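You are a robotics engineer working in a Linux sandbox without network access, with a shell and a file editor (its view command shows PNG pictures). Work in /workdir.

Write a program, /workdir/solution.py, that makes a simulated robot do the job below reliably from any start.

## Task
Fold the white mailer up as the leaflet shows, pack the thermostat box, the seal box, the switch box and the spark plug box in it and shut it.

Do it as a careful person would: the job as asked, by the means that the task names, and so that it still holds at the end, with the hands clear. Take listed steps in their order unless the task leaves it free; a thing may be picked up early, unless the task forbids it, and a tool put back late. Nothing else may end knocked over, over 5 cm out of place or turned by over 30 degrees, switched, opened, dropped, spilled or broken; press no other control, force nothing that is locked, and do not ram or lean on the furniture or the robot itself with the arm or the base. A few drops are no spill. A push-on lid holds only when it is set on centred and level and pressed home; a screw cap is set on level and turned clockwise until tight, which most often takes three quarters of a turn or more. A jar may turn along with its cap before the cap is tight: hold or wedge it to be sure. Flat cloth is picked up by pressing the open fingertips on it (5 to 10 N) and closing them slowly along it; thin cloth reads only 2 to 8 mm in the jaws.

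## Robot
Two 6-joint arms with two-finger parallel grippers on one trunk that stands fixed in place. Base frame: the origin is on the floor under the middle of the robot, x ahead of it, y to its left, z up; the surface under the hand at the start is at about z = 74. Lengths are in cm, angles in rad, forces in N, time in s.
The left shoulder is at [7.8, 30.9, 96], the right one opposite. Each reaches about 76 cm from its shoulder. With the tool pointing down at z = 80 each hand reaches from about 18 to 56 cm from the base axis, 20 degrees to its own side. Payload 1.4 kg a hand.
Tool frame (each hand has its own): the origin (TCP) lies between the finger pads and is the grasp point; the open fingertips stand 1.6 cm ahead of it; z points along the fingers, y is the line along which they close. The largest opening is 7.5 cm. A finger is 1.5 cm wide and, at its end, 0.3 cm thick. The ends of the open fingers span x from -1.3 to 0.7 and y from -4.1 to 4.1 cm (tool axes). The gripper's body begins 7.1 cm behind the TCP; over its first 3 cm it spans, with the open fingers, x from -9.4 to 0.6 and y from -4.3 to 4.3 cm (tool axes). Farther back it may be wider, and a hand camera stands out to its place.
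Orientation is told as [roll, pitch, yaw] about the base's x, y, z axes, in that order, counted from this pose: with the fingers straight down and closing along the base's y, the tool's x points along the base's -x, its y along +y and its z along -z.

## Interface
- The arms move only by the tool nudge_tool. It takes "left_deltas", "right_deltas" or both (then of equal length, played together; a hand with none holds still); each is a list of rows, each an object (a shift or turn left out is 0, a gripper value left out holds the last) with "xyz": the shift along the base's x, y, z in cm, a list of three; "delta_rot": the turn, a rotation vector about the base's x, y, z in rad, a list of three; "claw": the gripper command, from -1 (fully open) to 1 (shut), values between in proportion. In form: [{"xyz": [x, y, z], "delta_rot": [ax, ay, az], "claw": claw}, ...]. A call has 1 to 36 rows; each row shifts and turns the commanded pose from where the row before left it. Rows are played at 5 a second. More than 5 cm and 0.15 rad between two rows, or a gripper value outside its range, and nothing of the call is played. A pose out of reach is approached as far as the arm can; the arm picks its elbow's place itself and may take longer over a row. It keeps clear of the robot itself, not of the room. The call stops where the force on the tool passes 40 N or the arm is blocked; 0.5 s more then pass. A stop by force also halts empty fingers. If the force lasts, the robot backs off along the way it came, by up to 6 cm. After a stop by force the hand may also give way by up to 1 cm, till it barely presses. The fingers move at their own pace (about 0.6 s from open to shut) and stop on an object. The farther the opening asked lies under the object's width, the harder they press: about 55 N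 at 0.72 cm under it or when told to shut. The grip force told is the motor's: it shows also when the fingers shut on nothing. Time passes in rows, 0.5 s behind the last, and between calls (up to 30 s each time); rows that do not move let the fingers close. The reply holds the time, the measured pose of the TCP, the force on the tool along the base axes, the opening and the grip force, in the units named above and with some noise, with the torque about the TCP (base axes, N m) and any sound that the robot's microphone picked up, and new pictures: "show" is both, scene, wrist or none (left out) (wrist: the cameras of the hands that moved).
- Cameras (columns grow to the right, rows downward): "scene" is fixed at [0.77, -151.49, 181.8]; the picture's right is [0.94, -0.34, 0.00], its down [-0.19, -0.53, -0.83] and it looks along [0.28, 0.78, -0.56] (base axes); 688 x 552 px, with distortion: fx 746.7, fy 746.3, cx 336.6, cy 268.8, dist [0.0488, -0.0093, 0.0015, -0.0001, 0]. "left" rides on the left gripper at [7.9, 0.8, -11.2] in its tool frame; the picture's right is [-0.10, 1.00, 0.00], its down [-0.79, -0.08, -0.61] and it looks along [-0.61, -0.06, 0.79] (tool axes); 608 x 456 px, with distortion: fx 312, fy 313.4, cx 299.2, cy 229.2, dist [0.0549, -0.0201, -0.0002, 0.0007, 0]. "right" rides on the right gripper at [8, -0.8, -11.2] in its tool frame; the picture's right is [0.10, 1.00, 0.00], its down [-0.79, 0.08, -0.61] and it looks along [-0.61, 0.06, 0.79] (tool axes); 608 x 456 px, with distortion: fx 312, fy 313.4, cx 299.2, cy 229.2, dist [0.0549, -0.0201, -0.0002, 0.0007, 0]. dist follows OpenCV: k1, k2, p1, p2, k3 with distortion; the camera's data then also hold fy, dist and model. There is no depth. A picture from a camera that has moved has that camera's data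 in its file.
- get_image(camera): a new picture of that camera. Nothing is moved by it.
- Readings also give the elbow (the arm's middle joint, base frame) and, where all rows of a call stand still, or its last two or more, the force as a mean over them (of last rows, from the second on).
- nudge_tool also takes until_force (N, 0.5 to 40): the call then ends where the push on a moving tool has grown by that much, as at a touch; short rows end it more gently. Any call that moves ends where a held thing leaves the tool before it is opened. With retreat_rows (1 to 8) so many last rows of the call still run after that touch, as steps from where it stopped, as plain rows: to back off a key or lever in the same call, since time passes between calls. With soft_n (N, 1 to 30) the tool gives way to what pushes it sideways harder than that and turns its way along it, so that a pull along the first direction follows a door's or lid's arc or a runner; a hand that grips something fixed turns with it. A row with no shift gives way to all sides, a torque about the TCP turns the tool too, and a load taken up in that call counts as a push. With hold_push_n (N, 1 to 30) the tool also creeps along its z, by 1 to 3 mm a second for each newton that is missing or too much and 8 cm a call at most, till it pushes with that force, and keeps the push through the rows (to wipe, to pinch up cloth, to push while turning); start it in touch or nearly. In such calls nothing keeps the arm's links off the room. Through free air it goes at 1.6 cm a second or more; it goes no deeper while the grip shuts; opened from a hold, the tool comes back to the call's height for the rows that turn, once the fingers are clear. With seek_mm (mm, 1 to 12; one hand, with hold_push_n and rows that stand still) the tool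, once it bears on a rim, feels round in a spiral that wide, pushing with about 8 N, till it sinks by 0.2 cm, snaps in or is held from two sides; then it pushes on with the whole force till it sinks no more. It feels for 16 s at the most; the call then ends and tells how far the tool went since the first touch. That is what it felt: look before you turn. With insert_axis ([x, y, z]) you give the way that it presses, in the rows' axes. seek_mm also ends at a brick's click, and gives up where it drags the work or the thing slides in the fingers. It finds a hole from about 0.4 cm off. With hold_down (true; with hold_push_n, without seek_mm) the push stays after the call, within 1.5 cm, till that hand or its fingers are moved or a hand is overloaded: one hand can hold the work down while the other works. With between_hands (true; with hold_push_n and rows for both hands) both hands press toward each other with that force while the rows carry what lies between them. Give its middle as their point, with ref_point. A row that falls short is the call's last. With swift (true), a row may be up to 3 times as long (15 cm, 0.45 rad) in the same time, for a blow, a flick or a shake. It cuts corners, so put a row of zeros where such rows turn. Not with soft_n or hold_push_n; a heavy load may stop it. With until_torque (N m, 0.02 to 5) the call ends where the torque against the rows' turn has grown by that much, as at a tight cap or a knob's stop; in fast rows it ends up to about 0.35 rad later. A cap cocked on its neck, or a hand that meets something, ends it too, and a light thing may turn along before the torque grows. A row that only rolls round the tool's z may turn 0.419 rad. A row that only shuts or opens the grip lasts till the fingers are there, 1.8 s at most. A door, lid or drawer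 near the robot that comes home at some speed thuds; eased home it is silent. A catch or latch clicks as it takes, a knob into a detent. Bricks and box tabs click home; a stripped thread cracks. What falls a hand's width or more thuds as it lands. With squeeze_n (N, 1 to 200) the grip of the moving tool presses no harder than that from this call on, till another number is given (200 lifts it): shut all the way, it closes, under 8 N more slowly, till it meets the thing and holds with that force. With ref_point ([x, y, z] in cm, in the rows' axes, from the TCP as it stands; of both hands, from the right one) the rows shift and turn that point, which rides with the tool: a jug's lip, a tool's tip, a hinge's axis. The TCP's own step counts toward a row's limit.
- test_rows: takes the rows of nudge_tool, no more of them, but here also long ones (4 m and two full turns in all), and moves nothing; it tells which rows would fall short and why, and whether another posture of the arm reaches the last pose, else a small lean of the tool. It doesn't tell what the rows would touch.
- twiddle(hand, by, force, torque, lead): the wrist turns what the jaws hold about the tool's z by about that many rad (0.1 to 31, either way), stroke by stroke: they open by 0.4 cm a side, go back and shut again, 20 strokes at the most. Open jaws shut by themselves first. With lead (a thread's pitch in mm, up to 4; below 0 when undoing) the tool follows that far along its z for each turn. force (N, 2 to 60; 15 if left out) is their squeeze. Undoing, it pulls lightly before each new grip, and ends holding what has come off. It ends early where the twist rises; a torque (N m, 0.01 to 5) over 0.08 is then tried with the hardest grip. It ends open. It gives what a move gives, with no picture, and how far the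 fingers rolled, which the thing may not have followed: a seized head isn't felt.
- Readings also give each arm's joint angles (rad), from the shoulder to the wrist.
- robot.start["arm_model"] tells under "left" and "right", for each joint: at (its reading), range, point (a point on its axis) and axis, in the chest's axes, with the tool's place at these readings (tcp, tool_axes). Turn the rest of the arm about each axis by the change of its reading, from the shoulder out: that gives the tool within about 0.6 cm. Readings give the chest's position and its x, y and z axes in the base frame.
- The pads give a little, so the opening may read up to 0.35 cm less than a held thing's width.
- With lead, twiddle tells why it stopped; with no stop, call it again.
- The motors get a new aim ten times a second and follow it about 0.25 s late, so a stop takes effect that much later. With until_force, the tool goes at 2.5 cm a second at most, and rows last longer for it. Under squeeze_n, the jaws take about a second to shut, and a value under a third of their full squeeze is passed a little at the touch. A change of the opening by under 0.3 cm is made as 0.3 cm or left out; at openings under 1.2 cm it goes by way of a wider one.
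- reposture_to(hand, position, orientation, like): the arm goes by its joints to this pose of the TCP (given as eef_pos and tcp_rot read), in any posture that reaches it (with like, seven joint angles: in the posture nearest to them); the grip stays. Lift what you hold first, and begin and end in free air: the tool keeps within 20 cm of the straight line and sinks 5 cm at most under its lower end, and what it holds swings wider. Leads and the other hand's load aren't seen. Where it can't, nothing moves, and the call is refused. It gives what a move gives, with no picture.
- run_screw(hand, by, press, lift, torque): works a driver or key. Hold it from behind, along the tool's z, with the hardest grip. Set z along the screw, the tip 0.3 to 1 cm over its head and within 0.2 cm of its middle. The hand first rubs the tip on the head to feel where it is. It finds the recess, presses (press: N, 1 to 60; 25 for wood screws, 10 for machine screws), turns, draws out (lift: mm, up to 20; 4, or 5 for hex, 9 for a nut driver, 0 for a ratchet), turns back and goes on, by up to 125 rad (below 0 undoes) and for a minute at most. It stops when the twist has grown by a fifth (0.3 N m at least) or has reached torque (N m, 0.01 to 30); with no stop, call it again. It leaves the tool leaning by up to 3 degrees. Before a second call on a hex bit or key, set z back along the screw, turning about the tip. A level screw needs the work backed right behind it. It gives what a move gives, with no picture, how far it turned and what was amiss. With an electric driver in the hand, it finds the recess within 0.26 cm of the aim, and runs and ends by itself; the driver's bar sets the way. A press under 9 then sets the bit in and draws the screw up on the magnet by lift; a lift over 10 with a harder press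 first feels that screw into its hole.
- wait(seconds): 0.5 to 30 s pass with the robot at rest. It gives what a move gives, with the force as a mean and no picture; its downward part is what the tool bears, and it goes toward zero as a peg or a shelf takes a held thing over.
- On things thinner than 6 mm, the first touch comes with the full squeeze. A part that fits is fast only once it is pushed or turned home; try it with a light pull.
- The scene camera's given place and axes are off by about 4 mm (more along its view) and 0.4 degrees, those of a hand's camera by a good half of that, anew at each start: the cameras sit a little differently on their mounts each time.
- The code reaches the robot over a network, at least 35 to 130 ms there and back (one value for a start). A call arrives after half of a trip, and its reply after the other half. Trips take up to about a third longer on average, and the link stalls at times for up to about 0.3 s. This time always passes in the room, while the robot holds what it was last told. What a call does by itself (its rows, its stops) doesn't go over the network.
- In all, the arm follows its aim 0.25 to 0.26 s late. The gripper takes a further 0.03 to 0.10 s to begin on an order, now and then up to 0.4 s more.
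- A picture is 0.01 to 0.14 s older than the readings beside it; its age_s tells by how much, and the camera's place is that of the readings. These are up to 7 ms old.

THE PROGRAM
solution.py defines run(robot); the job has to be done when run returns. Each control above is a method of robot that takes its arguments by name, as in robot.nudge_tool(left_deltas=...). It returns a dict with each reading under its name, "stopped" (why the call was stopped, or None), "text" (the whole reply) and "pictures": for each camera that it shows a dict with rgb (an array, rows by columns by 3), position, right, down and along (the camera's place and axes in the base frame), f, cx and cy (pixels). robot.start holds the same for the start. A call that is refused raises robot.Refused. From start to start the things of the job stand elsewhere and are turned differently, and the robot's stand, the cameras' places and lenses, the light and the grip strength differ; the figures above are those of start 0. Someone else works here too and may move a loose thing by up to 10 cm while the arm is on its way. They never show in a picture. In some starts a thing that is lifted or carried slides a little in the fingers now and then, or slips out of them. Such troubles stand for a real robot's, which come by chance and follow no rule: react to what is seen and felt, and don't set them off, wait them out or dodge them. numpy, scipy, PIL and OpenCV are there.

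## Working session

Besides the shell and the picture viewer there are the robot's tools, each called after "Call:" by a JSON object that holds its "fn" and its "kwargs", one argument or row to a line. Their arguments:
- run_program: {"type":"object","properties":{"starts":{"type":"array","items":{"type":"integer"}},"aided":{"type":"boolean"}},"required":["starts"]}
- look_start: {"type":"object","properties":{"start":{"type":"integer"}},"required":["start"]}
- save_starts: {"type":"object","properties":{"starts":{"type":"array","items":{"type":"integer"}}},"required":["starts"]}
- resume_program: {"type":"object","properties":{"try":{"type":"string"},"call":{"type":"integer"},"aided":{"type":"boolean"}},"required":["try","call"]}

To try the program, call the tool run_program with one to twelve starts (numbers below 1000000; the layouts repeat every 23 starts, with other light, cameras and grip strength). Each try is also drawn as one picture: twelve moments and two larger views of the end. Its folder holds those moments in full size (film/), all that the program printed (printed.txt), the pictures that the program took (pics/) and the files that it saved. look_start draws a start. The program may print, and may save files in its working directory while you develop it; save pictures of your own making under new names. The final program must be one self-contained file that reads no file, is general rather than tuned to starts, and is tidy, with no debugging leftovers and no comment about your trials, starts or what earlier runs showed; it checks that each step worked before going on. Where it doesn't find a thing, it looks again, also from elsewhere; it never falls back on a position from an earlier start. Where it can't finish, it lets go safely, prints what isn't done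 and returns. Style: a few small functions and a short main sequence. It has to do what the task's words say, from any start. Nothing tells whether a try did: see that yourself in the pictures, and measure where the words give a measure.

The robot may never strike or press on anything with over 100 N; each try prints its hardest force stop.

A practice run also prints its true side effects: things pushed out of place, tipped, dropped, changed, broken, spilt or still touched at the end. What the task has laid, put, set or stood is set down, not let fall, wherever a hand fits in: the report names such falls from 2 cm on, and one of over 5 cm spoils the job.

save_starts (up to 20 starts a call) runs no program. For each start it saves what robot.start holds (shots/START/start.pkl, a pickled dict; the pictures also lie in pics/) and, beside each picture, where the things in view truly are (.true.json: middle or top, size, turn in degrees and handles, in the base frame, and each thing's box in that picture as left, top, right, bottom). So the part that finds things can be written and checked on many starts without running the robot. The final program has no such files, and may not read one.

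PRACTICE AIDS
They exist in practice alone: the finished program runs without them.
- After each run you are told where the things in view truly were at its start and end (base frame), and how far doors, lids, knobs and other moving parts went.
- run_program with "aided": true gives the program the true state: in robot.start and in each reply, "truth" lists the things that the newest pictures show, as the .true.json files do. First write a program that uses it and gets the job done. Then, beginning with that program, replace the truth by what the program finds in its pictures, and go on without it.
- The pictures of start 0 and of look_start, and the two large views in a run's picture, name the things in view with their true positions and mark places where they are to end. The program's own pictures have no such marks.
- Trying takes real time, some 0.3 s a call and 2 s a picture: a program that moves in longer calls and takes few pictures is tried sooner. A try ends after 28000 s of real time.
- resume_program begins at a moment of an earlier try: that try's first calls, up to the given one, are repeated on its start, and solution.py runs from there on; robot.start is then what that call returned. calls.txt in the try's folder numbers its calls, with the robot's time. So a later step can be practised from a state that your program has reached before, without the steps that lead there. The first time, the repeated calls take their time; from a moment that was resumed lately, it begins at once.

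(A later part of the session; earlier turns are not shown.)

```bash
cd /workdir; cat src/3_see*
```

```text
# ---------------------------------------------------------------- seeing

def turning(axis, point):
    """How a unit turn moves [x, y, z, 1]."""
    K = np.cross(np.eye(3), axis)
    return np.c_[K, -K @ point]


def sliding(axis):
    return np.c_[np.zeros((3, 3)), axis]


def grown(mask):
    return cv2.dilate(np.uint8(mask), np.ones((7, 7))) > 0


def rim(faces, eye, spacing):
    """Points on the silhouette of convex faces, the outward normals there and each one's face."""
    points, normals, owners, cones = [], [], [], []
    for k, face in enumerate(faces):
        ends = np.roll(face, -1, 0)
        inward = np.cross(face - eye, ends - eye)
        inward *= np.sign(inward[0] @ (face.mean(0) - eye)) / np.linalg.norm(inward, axis=1)[:, None]
        counts = np.rint(np.linalg.norm(ends - face, axis=1) / spacing).astype(int)
        shares = np.concatenate([(np.arange(n) + 0.5) / max(n, 1) for n in counts])[:, None]
        points.append(np.repeat(face, counts, 0) + shares * np.repeat(ends - face, counts, 0))
        normals.append(-np.repeat(inward, counts, 0))
        owners.append(np.full(len(shares), k))
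        cones.append(inward)
    points, normals, owners = map(np.concatenate, (points, normals, owners))

    def covered(P):
        return np.any([((P - eye) @ cone.T > 0).all(1) for cone in cones], 0)

    keep = covered(points - 0.25 * normals) & ~covered(points + 0.25 * normals)
    return points[keep], normals[keep], owners[keep]


class View:
    """A hand camera's picture as two tints, counted from the table's, with the hands blanked out."""

    def __init__(self, arm, picture):
        self.arm, self.q, self.terms = arm, arm.q, arm.error_terms(arm.q)
        self.f = picture['f']
        self.lens = V(picture['f'], picture['fy']), V(picture['cx'], picture['cy']), picture['dist']
        rgb = cv2.GaussianBlur(np.asarray(picture['rgb'], np.float32), (0, 0), 0.8)
        r, g, b = rgb.transpose(2, 0, 1)
        blue, green, light = (b - r) / (b + r + 10), (2 * g - r - b) / (2 * g + r + b + 20), rgb.max(2)
        height, width = self.shape = light.shape
        gripper = np.percentile(light[-height // 15:, width // 3:-width // 3], 95)
        usual = np.median(light[:height // 2])
        dark = (light < min(1.3 * gripper, 0.6 * usual)) & (blue < 0.15) & (abs(green) < 0.09)
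        self.locate(arm.errors)
        if arm.table_tint is None:
            table = self.table(35, 65, 50) & ~grown(dark)
            table &= blue < np.percentile(blue[table], 15) + 0.03
            arm.table_tint = np.median(blue[table]), np.median(green[table])
        blue, self.green = blue - arm.table_tint[0], green - arm.table_tint[1]
        shadow = (cv2.blur(blue, (5, 5)) < 0.05) & (light > 0.27 * usual)
        hidden = grown(cv2.morphologyEx(np.uint8(dark & ~shadow), cv2.MORPH_OPEN, np.ones((5, 5))))
        stuff = np.clip((np.hypot(blue - 0.01, 1.3 * self.green) - 0.03) / 0.09, 0, 1)
        self.stuff = np.where(hidden, np.nan, cv2.morphologyEx(stuff, cv2.MORPH_CLOSE, np.ones((3, 3))))
        self.blue = np.where(hidden, np.nan, blue)
        printed = grown((self.blue > 0.33) | (abs(self.green) > 0.08))
        self.card = np.where(printed, np.nan, np.clip((self.blue - 0.01) / 0.11, -0.1, 1.2))

    def locate(self, errors, wobble=np.zeros(6)):
        """Place the camera; returns how each error would move what it sees."""
        T, points, axes = self.arm.chain(self.q + (errors[:3] * self.terms).sum(0))
        shift = (errors[3] + wobble) * V(0.1, 0.1, 0.1, 0.001, 0.001, 0.001)
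        self.pose = T @ self.arm.mount @ frame(shift[:3], rotation(shift[3:]))
        self.eye = self.pose[:3, 3]
        joints = np.array([turning(axis, point) for axis, point in zip(axes, points)])
        mount = [0.1 * sliding(axis) for axis in self.pose[:3, :3].T]
        mount += [0.001 * turning(axis, self.eye) for axis in self.pose[:3, :3].T]
        return -np.concatenate([*(self.terms[:, :, None, None] * joints), mount])

    def pixels(self, points):
        focal, centre, (k1, k2, p1, p2, _) = self.lens
        P = tf(inv(self.pose), points)
        x, y = np.moveaxis(np.clip(P[..., :2] / np.maximum(P[..., 2:], 1e-3), -1.5, 1.5), -1, 0)
        rr = x * x + y * y
        gain = 1 + k1 * rr + k2 * rr * rr
        u = centre[0] + focal[0] * (x * gain + 2 * p1 * x * y + p2 * (rr + 2 * x * x))
        v = centre[1] + focal[1] * (y * gain + 2 * p2 * x * y + p1 * (rr + 2 * y * y))
        return np.stack([u, v], -1).astype(np.float32)

    def sample(self, image, points):
        """The image's values at an array of rows of points; nan where they are not seen."""
        return cv2.remap(image, self.pixels(points), None, cv2.INTER_LINEAR,
                         borderMode=cv2.BORDER_CONSTANT, borderValue=np.nan)

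    def cover(self, faces):
        mask = np.zeros(self.shape, np.uint8)
        for face in faces:
            cv2.fillConvexPoly(mask, np.rint(self.pixels(face)).astype(np.int32), 1)
        return mask > 0

    def table(self, near, far, side):
        return self.cover([V([x, y, TABLE], [x + 10, y, TABLE], [x + 10, y + 20, TABLE], [x, y + 20, TABLE])
                           for x in range(near, far, 10) for y in range(-side, side, 20)])

    def agreement(self, faces):
        """How much more card than table these faces cover, in square cm at 40 cm."""
        card = self.card[self.cover(faces) & self.table(20, 80, 70)]
        return np.nansum(np.clip(2 * card - 1, -1, 1)) * (40 / self.f) ** 2

    def ground(self, pixel, height):
        """The point at a height over the table that a pixel shows."""
        focal, centre, distortion = self.lens
        x, y = cv2.undistortPoints(((pixel - centre) / focal)[None], np.eye(3), V(*distortion)).ravel()
        ray = self.pose[:3, :3] @ V(x, y, 1)
        return self.eye + ray * (TABLE + height - self.eye[2]) / min(ray[2], -1e-3)

    def outline(self, faces, spacing):
        """The part of a silhouette that stands against the table or the floor."""
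        points, normals, owners = rim(faces, self.eye, spacing)
        rays = points - self.eye
        behind = self.eye + rays * (TABLE - self.eye[2]) / np.minimum(rays[:, 2:], -1e-3)
        keep = (behind[:, 0] < 80) & (np.abs(behind[:, 1]) < 70)
        return points[keep], normals[keep], owners[keep]

    def search(self, image, shape, place, reach, step, turns, spacing):
        """The score and the place (x, y, yaw) at which a shape's outline best parts the image."""
        line = np.arange(-round(reach / step), round(reach / step) + 1) * step
        shifts = np.array([(x, y, 0) for x in line for y in line])
        best = 0.0, place
        for turn in turns:
            points, normals, _ = self.outline(shape(place + V(0, 0, turn), self.eye), spacing)
            if len(points):
                points, across = points + shifts[:, None], max(0.8 * step, 0.2) * normals
                contrast = self.sample(image, points - across) - self.sample(image, points + across)
                scores = np.nansum(contrast, 1) / (0.5 * np.isfinite(contrast).sum(1) + 0.5 * len(normals))
                scores *= 1 - 0.05 * np.linalg.norm(shifts, axis=1) / reach - 0.02 * abs(turn) / max(turns)
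                k = scores.argmax()
                if scores[k] > best[0]:
                    best = scores[k], place + shifts[k] + V(0, 0, turn)
        return best

    def edges(self, points, across, reach):
        """How many steps along across the card ends, whether it does, and whether that is in view."""
        steps = np.arange(-int(reach.max()) - 3, int(reach.max()) + 4)
        card = self.sample(self.card, points[:, None] + steps[:, None] * across[:, None])
        drop, steps = card[:, :-4] - card[:, 4:], steps[2:-2]
        seen = np.isfinite(drop[:, len(steps) // 2])
        drop, far = np.nan_to_num(drop), np.abs(steps) / reach[:, None]
        k = np.clip((drop * (1 - 0.4 * far ** 2) * (far <= 1)).argmax(1), 1, len(steps) - 2)
        before, peak, after = (drop[np.arange(len(k)), k + i] for i in (-1, 0, 1))
        fine = np.clip(0.5 * (after - before) / np.maximum(2 * peak - before - after, 1e-3), -1, 1)
        return steps[k] + fine, seen & (peak > 0.2) & (np.minimum(before, after) > 0), seen


class Mailer:
    """The mailer's place and crease angles, estimated together with the errors of both arms.

    The frame is mirrored as needed, so that the side being worked on is the +x side.
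    """

    ERRORS = np.r_[np.zeros(6), 0, 0.7, 0.9, 4, 1.5, 0, np.full(6, -1.3), np.zeros(6)]
    SPREAD = np.r_[15, 15, 15, 20, 20, 40, 0.01, 0.6, 0.7, 3, 2, 2, np.full(6, 1.2), 2, 2, 2, 4, 4, 4]
    WOBBLE = V(0.5, 0.5, 0.5, 1.5, 1.5, 1.5)
    PLACE, ANGLES = slice(48, 51), slice(51, -6)

    def __init__(self, arms):
        self.arms, self.mirror = arms, WORLD
        self.angle, self.doubt = dict.fromkeys(FLAPS, 0.0), dict.fromkeys(FLAPS, 0.2)
        self.cov = np.diag(np.r_[self.SPREAD, self.SPREAD, 100, 100, 100] ** 2)
        self.adopt(np.r_[self.ERRORS, self.ERRORS, 45, 0, 0])

    def adopt(self, state):
        self.state = state[:51]
        for arm, errors in zip(self.arms, state[:48].reshape(2, 4, 6)):
            arm.errors = errors

    @property
    def place(self):
        return self.state[self.PLACE]

    @property
    def pose(self):
        return planar(*self.place) @ self.mirror

    def crease(self, name):
        return self.pose @ crease(name, folded(self.angle))

    def face(self, direction):
        """Let the frame's +x point this way."""
        if self.pose[:3, 0] @ direction < 0:
            self.mirror, swap = self.mirror @ MIRROR, str.maketrans('+-', '-+')
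            self.angle, self.doubt = ({name: table[name.translate(swap)] for name in FLAPS}
                                      for table in (self.angle, self.doubt))

    def expect(self, angles, doubt=5):
        self.angle.update(angles)
        self.doubt.update(dict.fromkeys(angles, doubt))

    def touched(self, shift=0.5, place=None):
        """Allow for a push by so many cm, or towards a new place."""
        self.cov[self.PLACE, self.PLACE] += np.diag(V(shift, shift, 5 * shift) ** 2)
        if place is not None:
            self.state[self.PLACE] = place

    def faces(self, place, eye, angles=None):
        """Of each panel, the side that is turned to the eye."""
        pose, faces = planar(*place) @ self.mirror, []
        for name, T in folded(angles or self.angle).items():
            z = THICK * (tf(inv(pose @ T), eye)[2] > THICK / 2)
            faces.append(tf(pose @ T, [(x, y, z) for x, y in PANELS[name][3]]))
        return faces

    def motions(self, view, state):
        """Place the camera; returns how each unknown would move the panels in its view."""
        index = self.arms.index(view.arm)
        camera = view.locate(state[:48].reshape(2, 4, 6)[index], state[-6:])
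        pose = planar(*state[self.PLACE]) @ self.mirror
        places = folded(dict(zip(FLAPS, state[self.ANGLES])))
        creases = [pose @ crease(name, places) for name in FLAPS]
        return np.concatenate([
            camera * (index == 0), camera * (index == 1),
            [sliding(V(1, 0, 0)), sliding(V(0, 1, 0)), turning(V(0, 0, D), pose[:3, 3])],
            [turning(np.cross(C[:3, 0], C[:3, 2]) * D, C[:3, 3]) for C in creases], camera[-6:]])

    def fit(self, view, place, cov):
        """Fit the outline, from this place on: the share of it that is found, the state and its covariance."""
        doubts = V(*(self.doubt[name] for name in FLAPS))
        prior = np.r_[self.state, [self.angle[name] for name in FLAPS], np.zeros(6)]
        known = np.linalg.inv(block_diag(cov, np.diag(np.r_[doubts, self.WOBBLE] ** 2)))
        moves = np.array([[panel in carried_by(name) for name in FLAPS] for panel in PANELS])
        state = prior.copy()
        state[self.PLACE] = place
        for radius in (14, 12, 10, 8, 6, 5, 4, 3, 3, 3):
            motions = self.motions(view, state)
            faces = self.faces(state[self.PLACE], view.eye, dict(zip(FLAPS, state[self.ANGLES])))
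            points, normals, owners = view.outline(faces, 0.4)
            if len(points) < 40:
                return 0, None, None
            unit = np.maximum(np.linalg.norm(points - view.eye, axis=1) / view.f, 0.07)[:, None]
            J = np.einsum('ni,kij,nj->nk', normals / unit, motions, np.c_[points, np.ones(len(points))])
            J[:, self.ANGLES] *= moves[owners]
            loose = np.linalg.norm(J[:, self.ANGLES] * doubts, axis=1)
            reach = np.minimum(radius + loose * (radius - 3) / 6, 40)
            offsets, found, seen = view.edges(points, normals * unit, reach)
            weighted = J.T * (found / (1 + (3 * offsets / reach) ** 2) / 2 ** 2)
            information = known + weighted @ J
            state = state + np.linalg.solve(information, weighted @ offsets - known @ (state - prior))
        share = (found & (np.abs(offsets) < 2)).sum() / (seen.sum() + 20)
        return share, state, np.linalg.inv(information)

    def update(self, view):
        """Correct the estimate by a view; looks farther round if the mailer is not where it was."""
        share, state, cov = self.fit(view, self.place, self.cov)
        if share < 0.6:
            view.locate(view.arm.errors)
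            lost = self.cov[48, 48] > 20 ** 2
            reach, turns = (26, range(-180, 181, 10)) if lost else (12, range(-30, 31, 6))
            place = view.search(view.card, self.faces, self.place, reach, 2, turns, 1.2)[1]
            place = view.search(view.card, self.faces, place, 2, 0.7, range(-8, 9, 2), 1.0)[1]
            far = self.fit(view, place, self.cov + np.diag(np.r_[np.zeros(48), 1e3, 1e3, 1e5]))
            if far[0] > max(share + 0.12, 0.5):
                share, state, cov = far
        if share < 0.4:
            return False
        self.adopt(state)
        self.cov = cov[:51, :51]
        self.angle = dict(zip(FLAPS, state[self.ANGLES]))
        return True

    def missing(self, view):
        """Whether the view shows bare table where the mailer should be."""
        view.locate(view.arm.errors)
        card = view.card[view.cover(self.faces(self.place, view.eye)) & view.table(20, 80, 70)]
        return np.sum(card < 0.12) > 0.12 * np.isfinite(card).sum()

    def judge(self, views, flap):
        """Give up the expected angle of a flap if another one agrees clearly better with the views."""
        def score(angle):
            return sum(view.agreement(self.faces(self.place, view.eye, self.angle | {flap: angle})) for view in views)

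        scores = {angle: score(angle) for angle in range(-30, 121, 10)}
        best = max(scores, key=scores.get)
        better = scores[best] > score(self.angle[flap]) + 6
        if better:
            self.expect({flap: best}, 8)
        return better

    def see(self, views, flaps=()):
        found = any([self.update(view) for view in views])
        if any([self.judge(views, flap) for flap in flaps]):
            found = any([self.update(view) for view in views])
        return found


class Box:
    """One of the things to pack: length, width and height, its tint, and its place (x, y, yaw)."""

    def __init__(self, name, size, tinted, spot, lean=38):
        self.name, self.size, self.tinted, self.spot, self.lean = name, V(*size), tinted, spot, lean
        self.radius, self.place = np.hypot(*size[:2]) / 2, V(0, 0, 0)
        self.period = 90 if size[0] - size[1] < 0.5 else 180  # the turn after which it looks the same

    def faces(self, place, eye=None):
        corners = [(x, y, z) for x in (-0.5, 0.5) for y in (-0.5, 0.5) for z in (0, 1)]
        corners = tf(planar(*place), corners * self.size)
        sides = (0, 1, 3, 2), (4, 5, 7, 6), (0, 1, 5, 4), (2, 3, 7, 6), (1, 3, 7, 5)
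        return [corners[list(side)] for side in sides]

    def patches(self, view, height):
        """Middles of the patches of this box's tint, at a height over the table."""
        mask = cv2.morphologyEx(self.tinted(view.blue, view.green).astype(np.uint8), cv2.MORPH_CLOSE, np.ones((9, 9)))
        _, _, stats, middles = cv2.connectedComponentsWithStats(mask)
        return [view.ground(middle, height) for middle, area in zip(middles[1:], stats[1:, 4]) if area > 60]

    def find(self, views, least=0.56):
        """Take the place on the table where the box's outline fits best, if it fits anywhere."""
        best = least, None
        for view in views:
            view.locate(view.arm.errors)
            for x, y, _ in self.patches(view, 0.7 * self.size[2]):
                if 15 < x < 76 and abs(y) < 62:
                    _, place = view.search(view.stuff, self.faces, V(x, y, 0), 2.5, 0.5, range(-90, 91, 10), 0.6)
                    found = view.search(view.stuff, self.faces, place, 0.6, 0.12, range(-8, 9, 2), 0.3)
                    best = max(best, found, key=lambda pair: pair[0])
        if best[1] is None:
            return False
        self.place = best[1] + V(0, 0, self.period * round((self.place[2] - best[1][2]) / self.period))
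        return True
```

```bash
cd /workdir; cat src/4_room*
```

```text
# ---------------------------------------------------------------- finding things and making room

HOME = (34, -22, 25), aim(40, 5)
FRONT_VIEW = (31, -23.5, 26), aim(12, 11)
LOOKOUTS = [HOME, FRONT_VIEW, ((42, -28, 24), aim(80, 0) @ Rx(8))]
SIDE_VIEWS = [((28, -36, 23), aim(-5, 0)), ((38, -22, 23), aim(-35, 0))]
CALIBRATION = [((33, -14, 20), aim(30, 0)), ((42, -16, 18), aim(100, 0)), ((40, -25, 14), aim(90, 45)),
               ((38, -14, 12), aim(90, 55, -90)), ((36, -8, 12), aim(0, 30)), ((36, -8, 14), aim(90, 28)),
               ((34, -6, 20), aim(-30, 0))]
WORK_ZONES = [(18, 70, -18, 18), (29, 51, -38, 38), (33, 49, 0, 46)]  # x and y ranges, the lid towards +y
TRAY = V(40.5, 0, -90)


def lookout(arm, pose=HOME):
    return Step(arm.own, *pose, w=0)


def go_home(bot, *arms):
    bot.travel({arm: lookout(arm) for arm in arms or bot.arms})


def rise(bot, arms, height):
    """Take the load off and lift the fingertips straight up to a height."""
    starts = {arm: here(arm) for arm in arms}
    for arm in arms:
        arm.bias = np.zeros(6)
    bot.both({arm: [step, lifted(step, max(0, TABLE + height - step.T[2, 3]))]
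              for arm, step in starts.items()}, speed=11, rest=0)


def look(bot, mailer, *flaps):
    """See where the mailer is, and how these flaps stand; from elsewhere too, if need be."""
    for pose in [FRONT_VIEW if mailer.angle['back'] > 35 else HOME] + LOOKOUTS:
        views = scan(bot, bot.arms, [pose])
        if mailer.see(views, flaps):
            return views
        mailer.touched(30)
    raise Stuck('the mailer is not to be seen')


def check_place(bot, mailer, arm):
    """Correct the mailer's place by a close view, and stop if it has been moved."""
    before, view = mailer.pose, bot.view(arm)
    mailer.touched(0.1)
    lost = not mailer.update(view) and mailer.missing(view) and not bot.retrying
    if lost or np.any(V(*gap(before, mailer.pose)) > (3, 12 * D)):
        raise Stuck('the mailer is not where it was')


def approach(bot, mailer, arm, hover):
    """Go to the pose that hover gives, and again if the mailer is then seen a little elsewhere."""
    for _ in range(3):
        step = hover()
        bot.travel({arm: step})
        check_place(bot, mailer, arm)
        if gap(step.T, hover().T)[0] < 1.5:
            return


def survey(bot, mailer):
    """See the flat blank from many poses, which calibrates the arms."""
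    look(bot, mailer)
    for arm in bot.arms:
        for pose in CALIBRATION:
            bot.travel({arm: lookout(arm, pose)})
            mailer.update(bot.view(arm))
        go_home(bot, arm)


def scan(bot, arms, poses):
    views = []
    for pose in poses:
        bot.travel({arm: lookout(arm, pose) for arm in arms})
        views += [bot.view(arm) for arm in arms]
    return views


def find(bot, boxes):
    """Find these boxes on the table; returns the views that it took."""
    views = scan(bot, bot.arms, SIDE_VIEWS)
    if not all([box.find(views) for box in boxes]):
        views += scan(bot, bot.arms, LOOKOUTS)
        for box in boxes:
            if not box.find(views):
                raise Stuck(f'the {box.name} is not to be seen')
    return views


def nearest_arm(bot, box):
    return bot.left if box.place[1] > 0 else bot.right


def box_grip(place, R, z=0.8, back=0, **options):
    return Step(planar(*place), V(0, 0, z) - back * R[:, 2] * (1, 1, 0), R, **options)


def reaches(arm, mailer, place, R):
    """Whether the arm gets to a box here, with its camera clear of the trunk and of a standing lid."""
    x, y, _ = tf(box_grip(place, R).T, [9, 0, -13.5])
    return (x > 19.5 and (abs(y) > 18 or mailer.angle['back'] < 35)
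            and all(arm.solve(box_grip(place, R, *where).T, 0.02) is not None for where in ((0.8, 0), (9.5, 0), (9, 7))))


def grasps(arm, mailer, box, leans, period):
    """Tool axes, in the box's frame, with which the arm can take it."""
    headings = sorted(range(0, 360, period), key=lambda heading: abs(wrap(box.place[2] + heading - arm.bearing(box.place))))
    holds = [aim(heading, lean) for lean in leans for heading in headings]
    return [R for R in holds if reaches(arm, mailer, box.place, R)]


def pick(bot, arm, box, R):
    """Take a box with these tool axes in its frame, and lift it a little."""
    hover, width = box_grip(box.place, R, 9, 7, w=OPEN), box.size @ np.abs(R[:, 1])
    bot.travel({arm: hover})
    if not box.find([bot.view(arm)], 0.42) or np.any(V(*gap(hover.T, box_grip(box.place, R, 9, 7).T)) > (2.5, 0.3)):
        return False
    bot.move(arm, box_grip(box.place, R, 5, 1, w=width + 2.6), box_grip(box.place, R), speed=7, free=True)
    bot.grip(arm, 0, squeeze=10)
    if abs(arm.opening - width) > 0.8:
        raise Stuck(f'the {box.name} is not in the fingers')
    arm.taken_at = box_grip(box.place, R)
    rise(bot, [arm], 5)
    return True


def release(bot, arm, by=1.1):
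    arm.taken_at = None
    bot.grip(arm, min(OPEN, arm.opening + by))


def set_down(bot, arm, grip):
    bot.travel({arm: lifted(grip, 4.2)}, speed=14)
    bot.move(arm, lifted(grip, -0.05), speed=5)
    release(bot, arm, 2.6)
    rise(bot, [arm], 9)


def work_place(mailer):
    """The flat blank is worked on with the lid to that side which is nearer."""
    side = np.sign(np.cos(mailer.place[2] * D))
    return V(39.5, 3 * side, mailer.place[2] + wrap(90 - 90 * side - mailer.place[2]))


def on_the_way(mailer, point, margin):
    """Whether the blank passes within margin of a point as it is slid to its place."""
    for share in np.linspace(0, 1, 12):
        place = mailer.place + share * (work_place(mailer) - mailer.place)
        x, y, _ = tf(inv(planar(*place)), [*point[:2], TABLE])
        if any(cv2.pointPolygonTest(np.float32(outline), (x, y), True) > -margin
               for *_, outline in PANELS.values()):
            return True
    return False


def depth_in_work_zone(mailer, point, margin):
    x, y = point[0], point[1] * np.sign(work_place(mailer)[1])
    return max(0, *(min(x - x0, x1 - x, y - y0, y1 - y) + margin for x0, x1, y0, y1 in WORK_ZONES))


def clear_radius(views, point):
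    """How far round a point the table is seen to be bare."""
    radii = np.arange(0, 12.0, 0.5)
    rings = np.array([[[point[0] + r * np.cos(t), point[1] + r * np.sin(t), TABLE]
                       for t in np.arange(48) * np.pi / 24] for r in radii])
    bare = np.any([view.sample(view.stuff, rings) < 0.5 for view in views], 0)
    return radii[np.argmax(np.r_[bare.mean(1)[:-1] < 0.97, True])]


def park(bot, mailer, box, views, dislike):
    """Set a box down on a bare spot that is little disliked, turned so that it can be packed."""
    arm, spots = nearest_arm(bot, box), []
    for x in range(37, 64, 2):
        for y in range(-47, -14, 2):
            p = tf(arm.own, [x, y, 0])
            room = clear_radius(views, p) - box.radius
            if room > 1.2:
                spots.append((dislike(p) - min(room, 3) + x / 4, V(p[0], p[1], arm.bearing(p))))
    holds = grasps(arm, mailer, box, (25, 40, 10, -5), 90 if box.size[0] < 6.5 else 180)
    for _, spot in sorted(spots, key=lambda spot: spot[0]):
        for R, turn in itertools.product(holds, (0, 180, 25, -25, 155, -155)):
            if (reaches(arm, mailer, spot + V(0, 0, turn), R)
                    and reaches(arm, mailer, spot, aim(wrap(2 * turn) / 2, box.lean))):
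                if not pick(bot, arm, box, R):
                    return False
                box.place = spot + V(0, 0, turn)
                set_down(bot, arm, box_grip(box.place, R))
                return True
    raise Stuck(f'there is no room for the {box.name}')


def make_room(bot, mailer, boxes, sliding):
    """Park the boxes that are in the way of the sliding blank, or else, once, of the folding hands."""
    def dislike(box, p, margin):
        depth = depth_in_work_zone(mailer, p, box.radius + margin - 2)
        return 100 * on_the_way(mailer, p, box.radius + margin) + min(45, 8 * (depth > 0) + 5 * depth)

    borne = dict.fromkeys(boxes, 50 * sliding)
    for _ in range(8):
        views = find(bot, boxes)
        box = next((box for box in boxes if dislike(box, box.place, 1) > borne[box]), None)
        if box is None:
            return
        if park(bot, mailer, box, views, lambda p: dislike(box, p, 2)):
            borne[box] = 50
    raise Stuck('the boxes are in the way')


def drag(bot, mailer, place):
    """Slide the flat blank under the shut fingertips of both hands."""
    start, end = planar(*mailer.place), planar(*place)
    across = between(start, end, 0.5)[1, :3]
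    spots = {arm: way * min(12.5, 9.3 / max(-way[1], 0.01)) + V(0, 0, THICK)
             for arm, way in zip(bot.arms, (across, -across))}

    def at(arm, share, z=0, press=0, pull=0):
        p, ahead = (tf(between(start, end, s), spots[arm]) for s in (share, share + 0.01))
        lean = np.clip((np.linalg.norm((p - arm.points[0])[:2]) - 36) * 1.3, 5, 42)
        push = pull * (ahead - p) / np.linalg.norm(ahead - p) - V(0, 0, press)
        return Step(WORLD, p + V(0, 0, z), aim(arm.bearing(p), lean, -arm.bearing(p)), push, w=0)

    bot.travel({arm: at(arm, 0, 7) for arm in spots})
    mailer.see([bot.view(arm) for arm in spots])
    if np.linalg.norm(start[:2, 3] - mailer.place[:2]) < 2:
        bot.both({arm: [at(arm, 0, 1), at(arm, 0), at(arm, 0, 0, 12)] for arm in spots}, speed=7, rest=0)
        for shares in (np.linspace(0, 0.9, 10), [1], [1]):
            bot.firmly({arm: [at(arm, share, 0, 12, 6) for share in shares] for arm in spots}, most=6, speed=7)
        rise(bot, bot.arms, 8)
        mailer.touched(3, place)


def position(bot, mailer, boxes):
    """Bring the blank to where both hands reach all of its flaps, with the boxes out of their way."""
    make_room(bot, mailer, boxes, sliding=True)
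    for _ in range(7):
        look(bot, mailer)
        change = work_place(mailer) - mailer.place
        if np.all(np.abs(change) < (1.5, 2, 7)):
            return make_room(bot, mailer, boxes, sliding=False)
        drag(bot, mailer, mailer.place + change * min(1.05, 55 / (abs(change[2]) + 1)))
    raise Stuck('the blank does not slide to its place')
```

```bash
cd /workdir; cat src/5_fold*
```

```text
# ---------------------------------------------------------------- folding the walls

def arms_of(bot, direction):
    """The arm on the side to which a direction points, and the other one."""
    return bot.arms if direction[1] > 0 else bot.arms[::-1]


def peel(bot, mailer, flap):
    """Raise a flat flap's edge: one pad presses behind the crease, the other draws the edge to it."""
    arm = arms_of(bot, mailer.pose[:3, 1])[0]
    y, way, length, inside = (-5.15, 1, 5.7, 1.05) if flap == 'front' else (20.91, -1, 5.19, 1.3)

    def at(slope, width, z=0, press=0, **options):
        C = mailer.pose @ frame([-3, y, 0], Rz(90 * way))
        R = Ry(slope - 2.3) @ aim(0, 0, -90 * way)
        return Step(C, V(inside, 0, THICK + z), R, V(0, 0, -press), width, way, **options)

    lift = [V(inside, 0, 0) + polar(angle, length) for angle in np.linspace(5, 45, 9)]
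    lift = [(np.arctan2(z, x) / D, np.hypot(x, z)) for x, _, z in lift]
    for squeeze in (15, 12, 18, 15):
        approach(bot, mailer, arm, lambda: at(10 * way, OPEN, 6.5))
        bot.move(arm, at(0, OPEN, 2.5), at(0, OPEN, 1.5), speed=6, free=True)
        bot.settle(arm)
        bot.move(arm, at(0, OPEN), at(0, OPEN, 0, 23, rows=3, twist=(0, -20, 0)), speed=2)
        bot.move(arm, at(0, inside + length, 0, 23, twist=(0, -20, 0), ask=0), rest=4, squeeze_n=squeeze)
        bot.move(arm, *[at(*pose, 0, 23, twist=(0, 30, 0), ask=length - 1.2) for pose in lift], speed=8, rest=0)
        held, slope = arm.opening > length - 0.8, lift[-1][0]
        bot.wait(2 if held else 0.5)
        bot.move(arm, at(slope, OPEN, 0, 23), at(slope, OPEN), at(slope, OPEN, 5), speed=8, rest=0, squeeze_n=200)
        mailer.touched(0.7)
        mailer.expect({flap: 18 if held else 6}, 6)
        if held:
            return
    raise Stuck(f'the edge of the {flap} flap does not come up')


def sweep(bot, arm, C, tool, radius, start, end, load, most):
    """Push a flap round its crease C and hold it there; the push grows while the fingertip lags."""
    goal, at, arm.load = start, start, load
    for _ in range(16):
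        last, goal = goal, min(end, max(goal, at + 28))
        bot.move(arm, *[Step(C, polar(t, radius) - polar(t + 90, 0.45), tool(t),
                             along=polar(t + 90 - (last - at) / 2, 1 / radius))
                        for t in np.linspace(last, goal, 4)[1:]], speed=8, rest=0)
        x, _, z = tf(inv(C), arm.tip(arm.q)[:3, 3])
        at = wrap(np.arctan2(z, x) / D - 90) + 90 + np.arctan2(0.45, radius) / D
        if at > end - 2.5:
            break
        normal = C[:3, :3] @ polar(at + 90, 1)
        stiffness = radius ** 2 / (normal @ arm.compliance() @ normal)
        arm.load = np.clip(arm.load + 0.7 * (goal - at) * D * stiffness, 0, most)
    bot.wait(3)


def slide_under(bot, mailer, arm, name, shift, R, edge):
    """Bring the shut fingertips along the table under a raised edge; returns the crease's frame."""
    def C():
        return mailer.crease(name) @ frame([0, shift, 0])

    approach(bot, mailer, arm, lambda: Step(C(), V(edge + 3.2, 0, 7), R, w=0))
    bot.move(arm, Step(C(), V(edge + 1.7, 0, 1), R), Step(C(), V(edge + 1.2, 0, 0.35), R), speed=8, free=True)
    bot.move(arm, Step(C(), V(edge - 1.1, 0, 0.35), R))
    return C()


def fold_back(bot, mailer):
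    """Lift the lid by its tuck flap, reach under it and fold the back wall."""
    mailer.face(V(1, 0, 0))
    arm, holder = arms_of(bot, mailer.pose[:3, 1])
    flat = mailer.angle['back'] < 35
    for flap in ('front', 'tuck'):
        if flat and mailer.angle[flap] < 11:
            peel(bot, mailer, flap)

    def hold(z, push=(0, 0, 0)):
        return Step(mailer.pose, V(0, -2.8, THICK + z), aim(80, 54, -90), push, w=0, rows=3)

    def tool(t):
        return aim(193, np.interp(t, (90, 150), (58, 42)), 90)

    go_home(bot, arm)
    approach(bot, mailer, holder, lambda: hold(7))
    bot.move(holder, hold(1), hold(0), hold(0, (0, 4, -21)), speed=5)
    C = mailer.crease('back')
    if flat:
        C = slide_under(bot, mailer, arm, 'back', 0, tool(0), 20.9)
        path = [*zip(np.linspace(5, 92, 12), np.linspace(19.8, 18.4, 12)), (75, 19), (55, 19.5), (35, 18)]
        bot.move(arm, *[Step(C, polar(*point), tool(0)) for point in path], speed=12, rest=0)
    else:
        bot.travel({arm: Step(C, V(24, 0, 7), tool(0), w=0)})
    bot.move(arm, Step(C, polar(12, 12), tool(0)), Step(C, V(4.7, 0, 0.8), tool(0)), speed=12)
    sweep(bot, arm, C, tool, 4.6, 30, 163, 14, 80)
    bot.move(arm, *[Step(C, polar(t, 5), tool(t)) for t in (150, 130, 110, 90, 65)],
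             Step(C, V(14, 0, 3), tool(0)), Step(C, V(22, 0, 14), tool(0)), speed=9, rest=0)
    rise(bot, [holder], 10)
    mailer.touched()
    mailer.expect({'back': 90, 'lid': 0, 'tuck': 15, '+back ear': -28, '-back ear': -28}, 8)
    mailer.expect({'+wing': 0, '-wing': 0}, 3)
    look(bot, mailer, 'back')
    return mailer.angle['back'] > 78


def fold_front(bot, mailer):
    """The holder comes in leaning away from the lid, and only stands up once it presses."""
    mailer.face(V(1, 0, 0))
    holder, arm = arms_of(bot, mailer.pose[:3, 1])
    if mailer.angle['front'] < 11:
        peel(bot, mailer, 'front')

    def hold(x, y, z, tilt=18, push=(0, 0, 0)):
        return Step(mailer.pose, V(x, y, z), Rx(tilt) @ aim(-5, 25, 5), push, w=0, rows=3)

    def tool(t):
        return aim(168, np.interp(t, (60, 150), (60, 55)), -90)

    approach(bot, mailer, holder, lambda: hold(-4, -3, 26, 0))
    bot.move(holder, hold(-3.5, -3, 16, 9), hold(-2.5, -1, 7), hold(-1, 1.3, 1.3), speed=12, free=True)
    bot.move(holder, hold(-1, 1.3, THICK), hold(-1, 1.3, THICK, 18, (0, 0, -14)), speed=3, rest=0)
    bot.move(holder, hold(-1, 1.3, THICK, 0, (0, -3, -16)), speed=7)
    C = slide_under(bot, mailer, arm, 'front', 1.5, tool(0), 5.7)
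    sweep(bot, arm, C, tool, 4.6, 15, 150, 12, 80)
    bot.move(arm, *[Step(C, polar(t, 5), tool(t)) for t in (130, 110, 90, 65)],
             Step(C, V(9, 0, 12), tool(0)), speed=8, rest=0)
    bot.move(holder, hold(-1, 1.3, THICK, 16, (0, 0, -12)), hold(-1, 1.3, THICK, 16), hold(-2.5, 0.5, 7, 16),
             hold(-3.5, -3, 16, 9), hold(-4, -3, 26, 0), speed=12, rest=0)
    mailer.touched()
    mailer.expect({'front': 85, '+front ear': -8, '-front ear': -8}, 8)
    look(bot, mailer, 'front')
    return 70 < mailer.angle['front'] < 110


def front_grip(pose, z=0, **options):
    return Step(pose, V(-4, -5.15, 3.1 + z), aim(0, 28), **options)


def wall_grip(pose, y=-1, z=2.2, **options):
    return Step(pose, V(8.49, y, z), Rx(30) @ aim(180, 0, -90), **options)


def take_front(bot, mailer, arm):
    """Grip the front wall, turn the tray's front to the robot and press it on the table."""
    def wall():
        return mailer.pose @ frame([0, -4.5 * np.cos(mailer.angle['front'] * D), 0])

    approach(bot, mailer, arm, lambda: front_grip(wall(), 20, w=4))
    bot.move(arm, front_grip(wall(), 5), speed=12, free=True)
    bot.move(arm, front_grip(wall()), speed=6)
    bot.grip(arm, 0, squeeze=40)
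    if not 0.1 < arm.opening < 0.6:
        raise Stuck('the front wall is not in the fingers')
    start, end = planar(*mailer.place), planar(*TRAY)
    poses = [between(start, end, share) @ mailer.mirror for share in np.linspace(0, 1, 7)]
    bot.move(arm, *[front_grip(pose, 0.3) for pose in poses], speed=12)
    bot.move(arm, front_grip(poses[-1]), front_grip(poses[-1], push=(0, 0, -16), rows=3), speed=5)
    mailer.touched(1, TRAY)
    mailer.expect({'front': 90}, 2)


def leave_front(bot, mailer, arm):
    bot.move(arm, here(arm), rest=0)
    bot.grip(arm, 3)
    bot.move(arm, front_grip(mailer.pose @ frame([-2, 0, 0]), 5),
             front_grip(mailer.pose @ frame([-10, -2, 0]), 12), speed=12, rest=0)


def take_wall(bot, mailer, arm):
    """Grip the finished wall on the -x side and press it on the table."""
    def side():
        return mailer.pose @ MIRROR

    approach(bot, mailer, arm, lambda: wall_grip(side() @ frame([5, 0, 0]), -4, 12, w=3.4))
    bot.move(arm, wall_grip(side(), -2, 7.5), wall_grip(side()), speed=8, free=True)
    bot.grip(arm, 0, squeeze=40)
    if not 0.6 < arm.opening < 1.3:
        raise Stuck('the side wall is not in the fingers')
    bot.move(arm, wall_grip(side(), push=(0, 0, -15), rows=3))
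    mailer.touched(0.4)


def leave_wall(bot, pose, arm):
    bot.move(arm, here(arm), rest=0)
    bot.grip(arm, 2.6)
    bot.move(arm, wall_grip(pose, -2.5, 8), wall_grip(pose @ frame([5, 0, 0]), -5, 13), speed=10, rest=0)


def backstop(mailer, arm, y=5.9, x=0, z=3):
    """The shut fingertips behind the back wall, coming from this arm's side."""
    side = WORLD if mailer.pose[:3, 0] @ arm.own[:3, 1] < 0 else MIRROR
    return Step(mailer.pose @ side, V(x, y, z), aim(195, 55, -90), w=0)


def brace(bot, mailer, arm, x=0, y=5.9):
    bot.travel({arm: backstop(mailer, arm, 6.8, 16, 6)})
    bot.move(arm, backstop(mailer, arm, 7, 9), backstop(mailer, arm, 7, x + 1), backstop(mailer, arm, y, x), speed=10)


def unbrace(bot, mailer, arm):
    bot.move(arm, backstop(mailer, arm, 7, 6), backstop(mailer, arm, 6.8, 15, 7), speed=10, rest=0)


def fold_in(bot, mailer, arm, flap, y, axes, start, end):
    """Fold an ear or a wing in from the +x side; axes gives the tool's in the mailer's frame."""
    def C():
        return mailer.crease(flap) @ frame([0, y, 0])

    def tool(t):
        return C()[:3, :3].T @ mailer.pose[:3, :3] @ axes(np.clip(t / 90, 0, 1))

    approach(bot, mailer, arm, lambda: Step(C(), polar(start, 4.1) + V(7, 0, 0), tool(0), w=0))
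    bot.move(arm, Step(C(), polar(start, 4.1), tool(0)), speed=8, free=True)
    sweep(bot, arm, C(), tool, 3.7, start, end, 3, 25)
    bot.move(arm, *[Step(C(), polar(t, 3.8), tool(t)) for t in (125, 100, 70)],
             Step(C(), V(9, 0, 4.5), tool(70)), speed=9, rest=0)
    mailer.expect({flap: 87}, 6)


def fold_ears(bot, mailer, arm):
    for flap, y, axes in (('+front ear', -8.2, lambda share: aim(180, 55)),
                          ('+back ear', 8.2, lambda share: aim(168 - 30 * share, 55, 14 - 10 * share))):
        if mailer.angle[flap] < 65:
            fold_in(bot, mailer, arm, flap, y, axes, min(mailer.angle[flap], -5) - 22, 152)
    path = [Step(mailer.pose, V(x, 0, z), aim(180, 55), w=4) for x, z in ((14, 5), (11.5, 2.8), (7.6, 2.8), (12, 3.5))]
    bot.move(arm, *path, speed=9, rest=0)


def roll(bot, mailer, arm, holder, tip):
    """Roll the +x side flap over the ears; the holder tips the tray to let a finger under it."""
    def C():
        return mailer.crease('+outer') @ frame([0, -1, 0])

    def tool(lean, tilt):
        return Rx(tilt) @ aim(180, lean, -90)

    def at(p, lean, width, push=(0, 0, 0), tilt=30):
        return Step(C(), p, tool(lean, tilt), push, w=width, finger=1)

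    low = tool(58, 12)
    approach(bot, mailer, arm, lambda: Step(C(), V(17, 0, 7), low, w=0))
    rest, tipped = here(holder), mailer.pose @ tip @ inv(mailer.pose) @ here(holder).T
    pressing = here(holder, push=(0, 0, -17), rows=3)
    bot.move(holder, rest, Step(WORLD, tipped[:3, 3], tipped[:3, :3]), speed=6)
    bot.move(arm, Step(C(), V(15, 0, 1.2), low), Step(C(), V(10.6, 0, 0.8), low), speed=7, free=True)
    bot.both({holder: [rest, pressing], arm: [Step(C(), V(10.6, 0, 2.5), low)]}, speed=5)
    bot.move(arm, *[at(polar(t, 10.4 - 2.5 * u) - polar(t + 90, 0.4), 58 - 28 * u, 3.4 * u * u, polar(t + 90, 1), 12 + 18 * u)
                    for u, t in zip(np.linspace(0, 1, 6), np.linspace(25, 92, 6))], speed=10, rest=0)
    bot.move(arm, *[at(V(0, 0, 5.81) + polar(t, 2.1) - polar(t + 90, 0.35), 43 - t / 7, 3.3, polar(t + 90, 3.5))
                    for t in (110, 130, 150, 170, 185, 195)], speed=4, rest=0)
    bot.move(arm, at(V(-2.6, 0, 4), 10, 3.3, (1, 0, -3)), at(V(-2.8, 0, 2.4), 3, 3.3, (1, 0, -1)),
             at(V(-3, 0, 1.1), 0, 3.3), speed=4, rest=0)
    bot.move(arm, at(V(-2.3, 0, 1.1), 0, 2.5), at(V(-0.8, 0, 1.1), 0, 0.8), speed=2, rest=0, squeeze_n=35)
    bot.grip(arm, 0, squeeze=35)


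def seat(bot, mailer, arm):
    """Stroke the rolled wall down in a light grip until its tab clicks."""
    for squeeze, press in ((7, 14), (7, 18), (12, 22), (7, 18), (16, 24), (12, 22)):
        bot.grip(arm, 1.5)
        bot.move(arm, wall_grip(mailer.pose, z=2.8), rest=0)
        bot.grip(arm, 0.9 - squeeze / 60, squeeze)
        bot.wait(0.5)
        bot.move(arm, wall_grip(mailer.pose, push=(0, 0, -press), rows=4))
        bot.move(arm, wall_grip(mailer.pose, z=1.8), rest=0)
        if 'click' in bot.heard:
            return True
    return False


def fold_side(bot, mailer):
    """Ears in and wall rolled on the +x side, holding the front wall or the finished side."""
    first = mailer.angle['-outer'] < 70
    holder, arm = arms_of(bot, -(planar(*TRAY) @ mailer.mirror)[:3, 0])
    (take_front if first else take_wall)(bot, mailer, holder)
    check_place(bot, mailer, arm)
    fold_ears(bot, mailer, arm)
    if first:
        brace(bot, mailer, arm, 6, 5.2)
        unbrace(bot, mailer, arm)
    bot.heard = ''
    roll(bot, mailer, arm, holder, about((-8.8, 5.15, 0), Rx(-5) @ Ry(-5)) if first else
         about((-8.8, 0, 0), Ry(-7.5)) @ frame([0, 0, 0.3]))
    seated = seat(bot, mailer, arm)
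    leave_wall(bot, mailer.pose, arm)
    if first:
        leave_front(bot, mailer, holder)
    else:
        leave_wall(bot, mailer.pose @ MIRROR, holder)
    mailer.touched()
    mailer.expect({'+outer': 89.5, '+top': 83, '+inner': 97, '+front ear': 89.5, '+back ear': 89.5,
                   'back': 89.5, 'front': 89.5}, 0.3 if seated else 4)
    look(bot, mailer, '+outer')
    return seated and mailer.angle['+outer'] > 80
```

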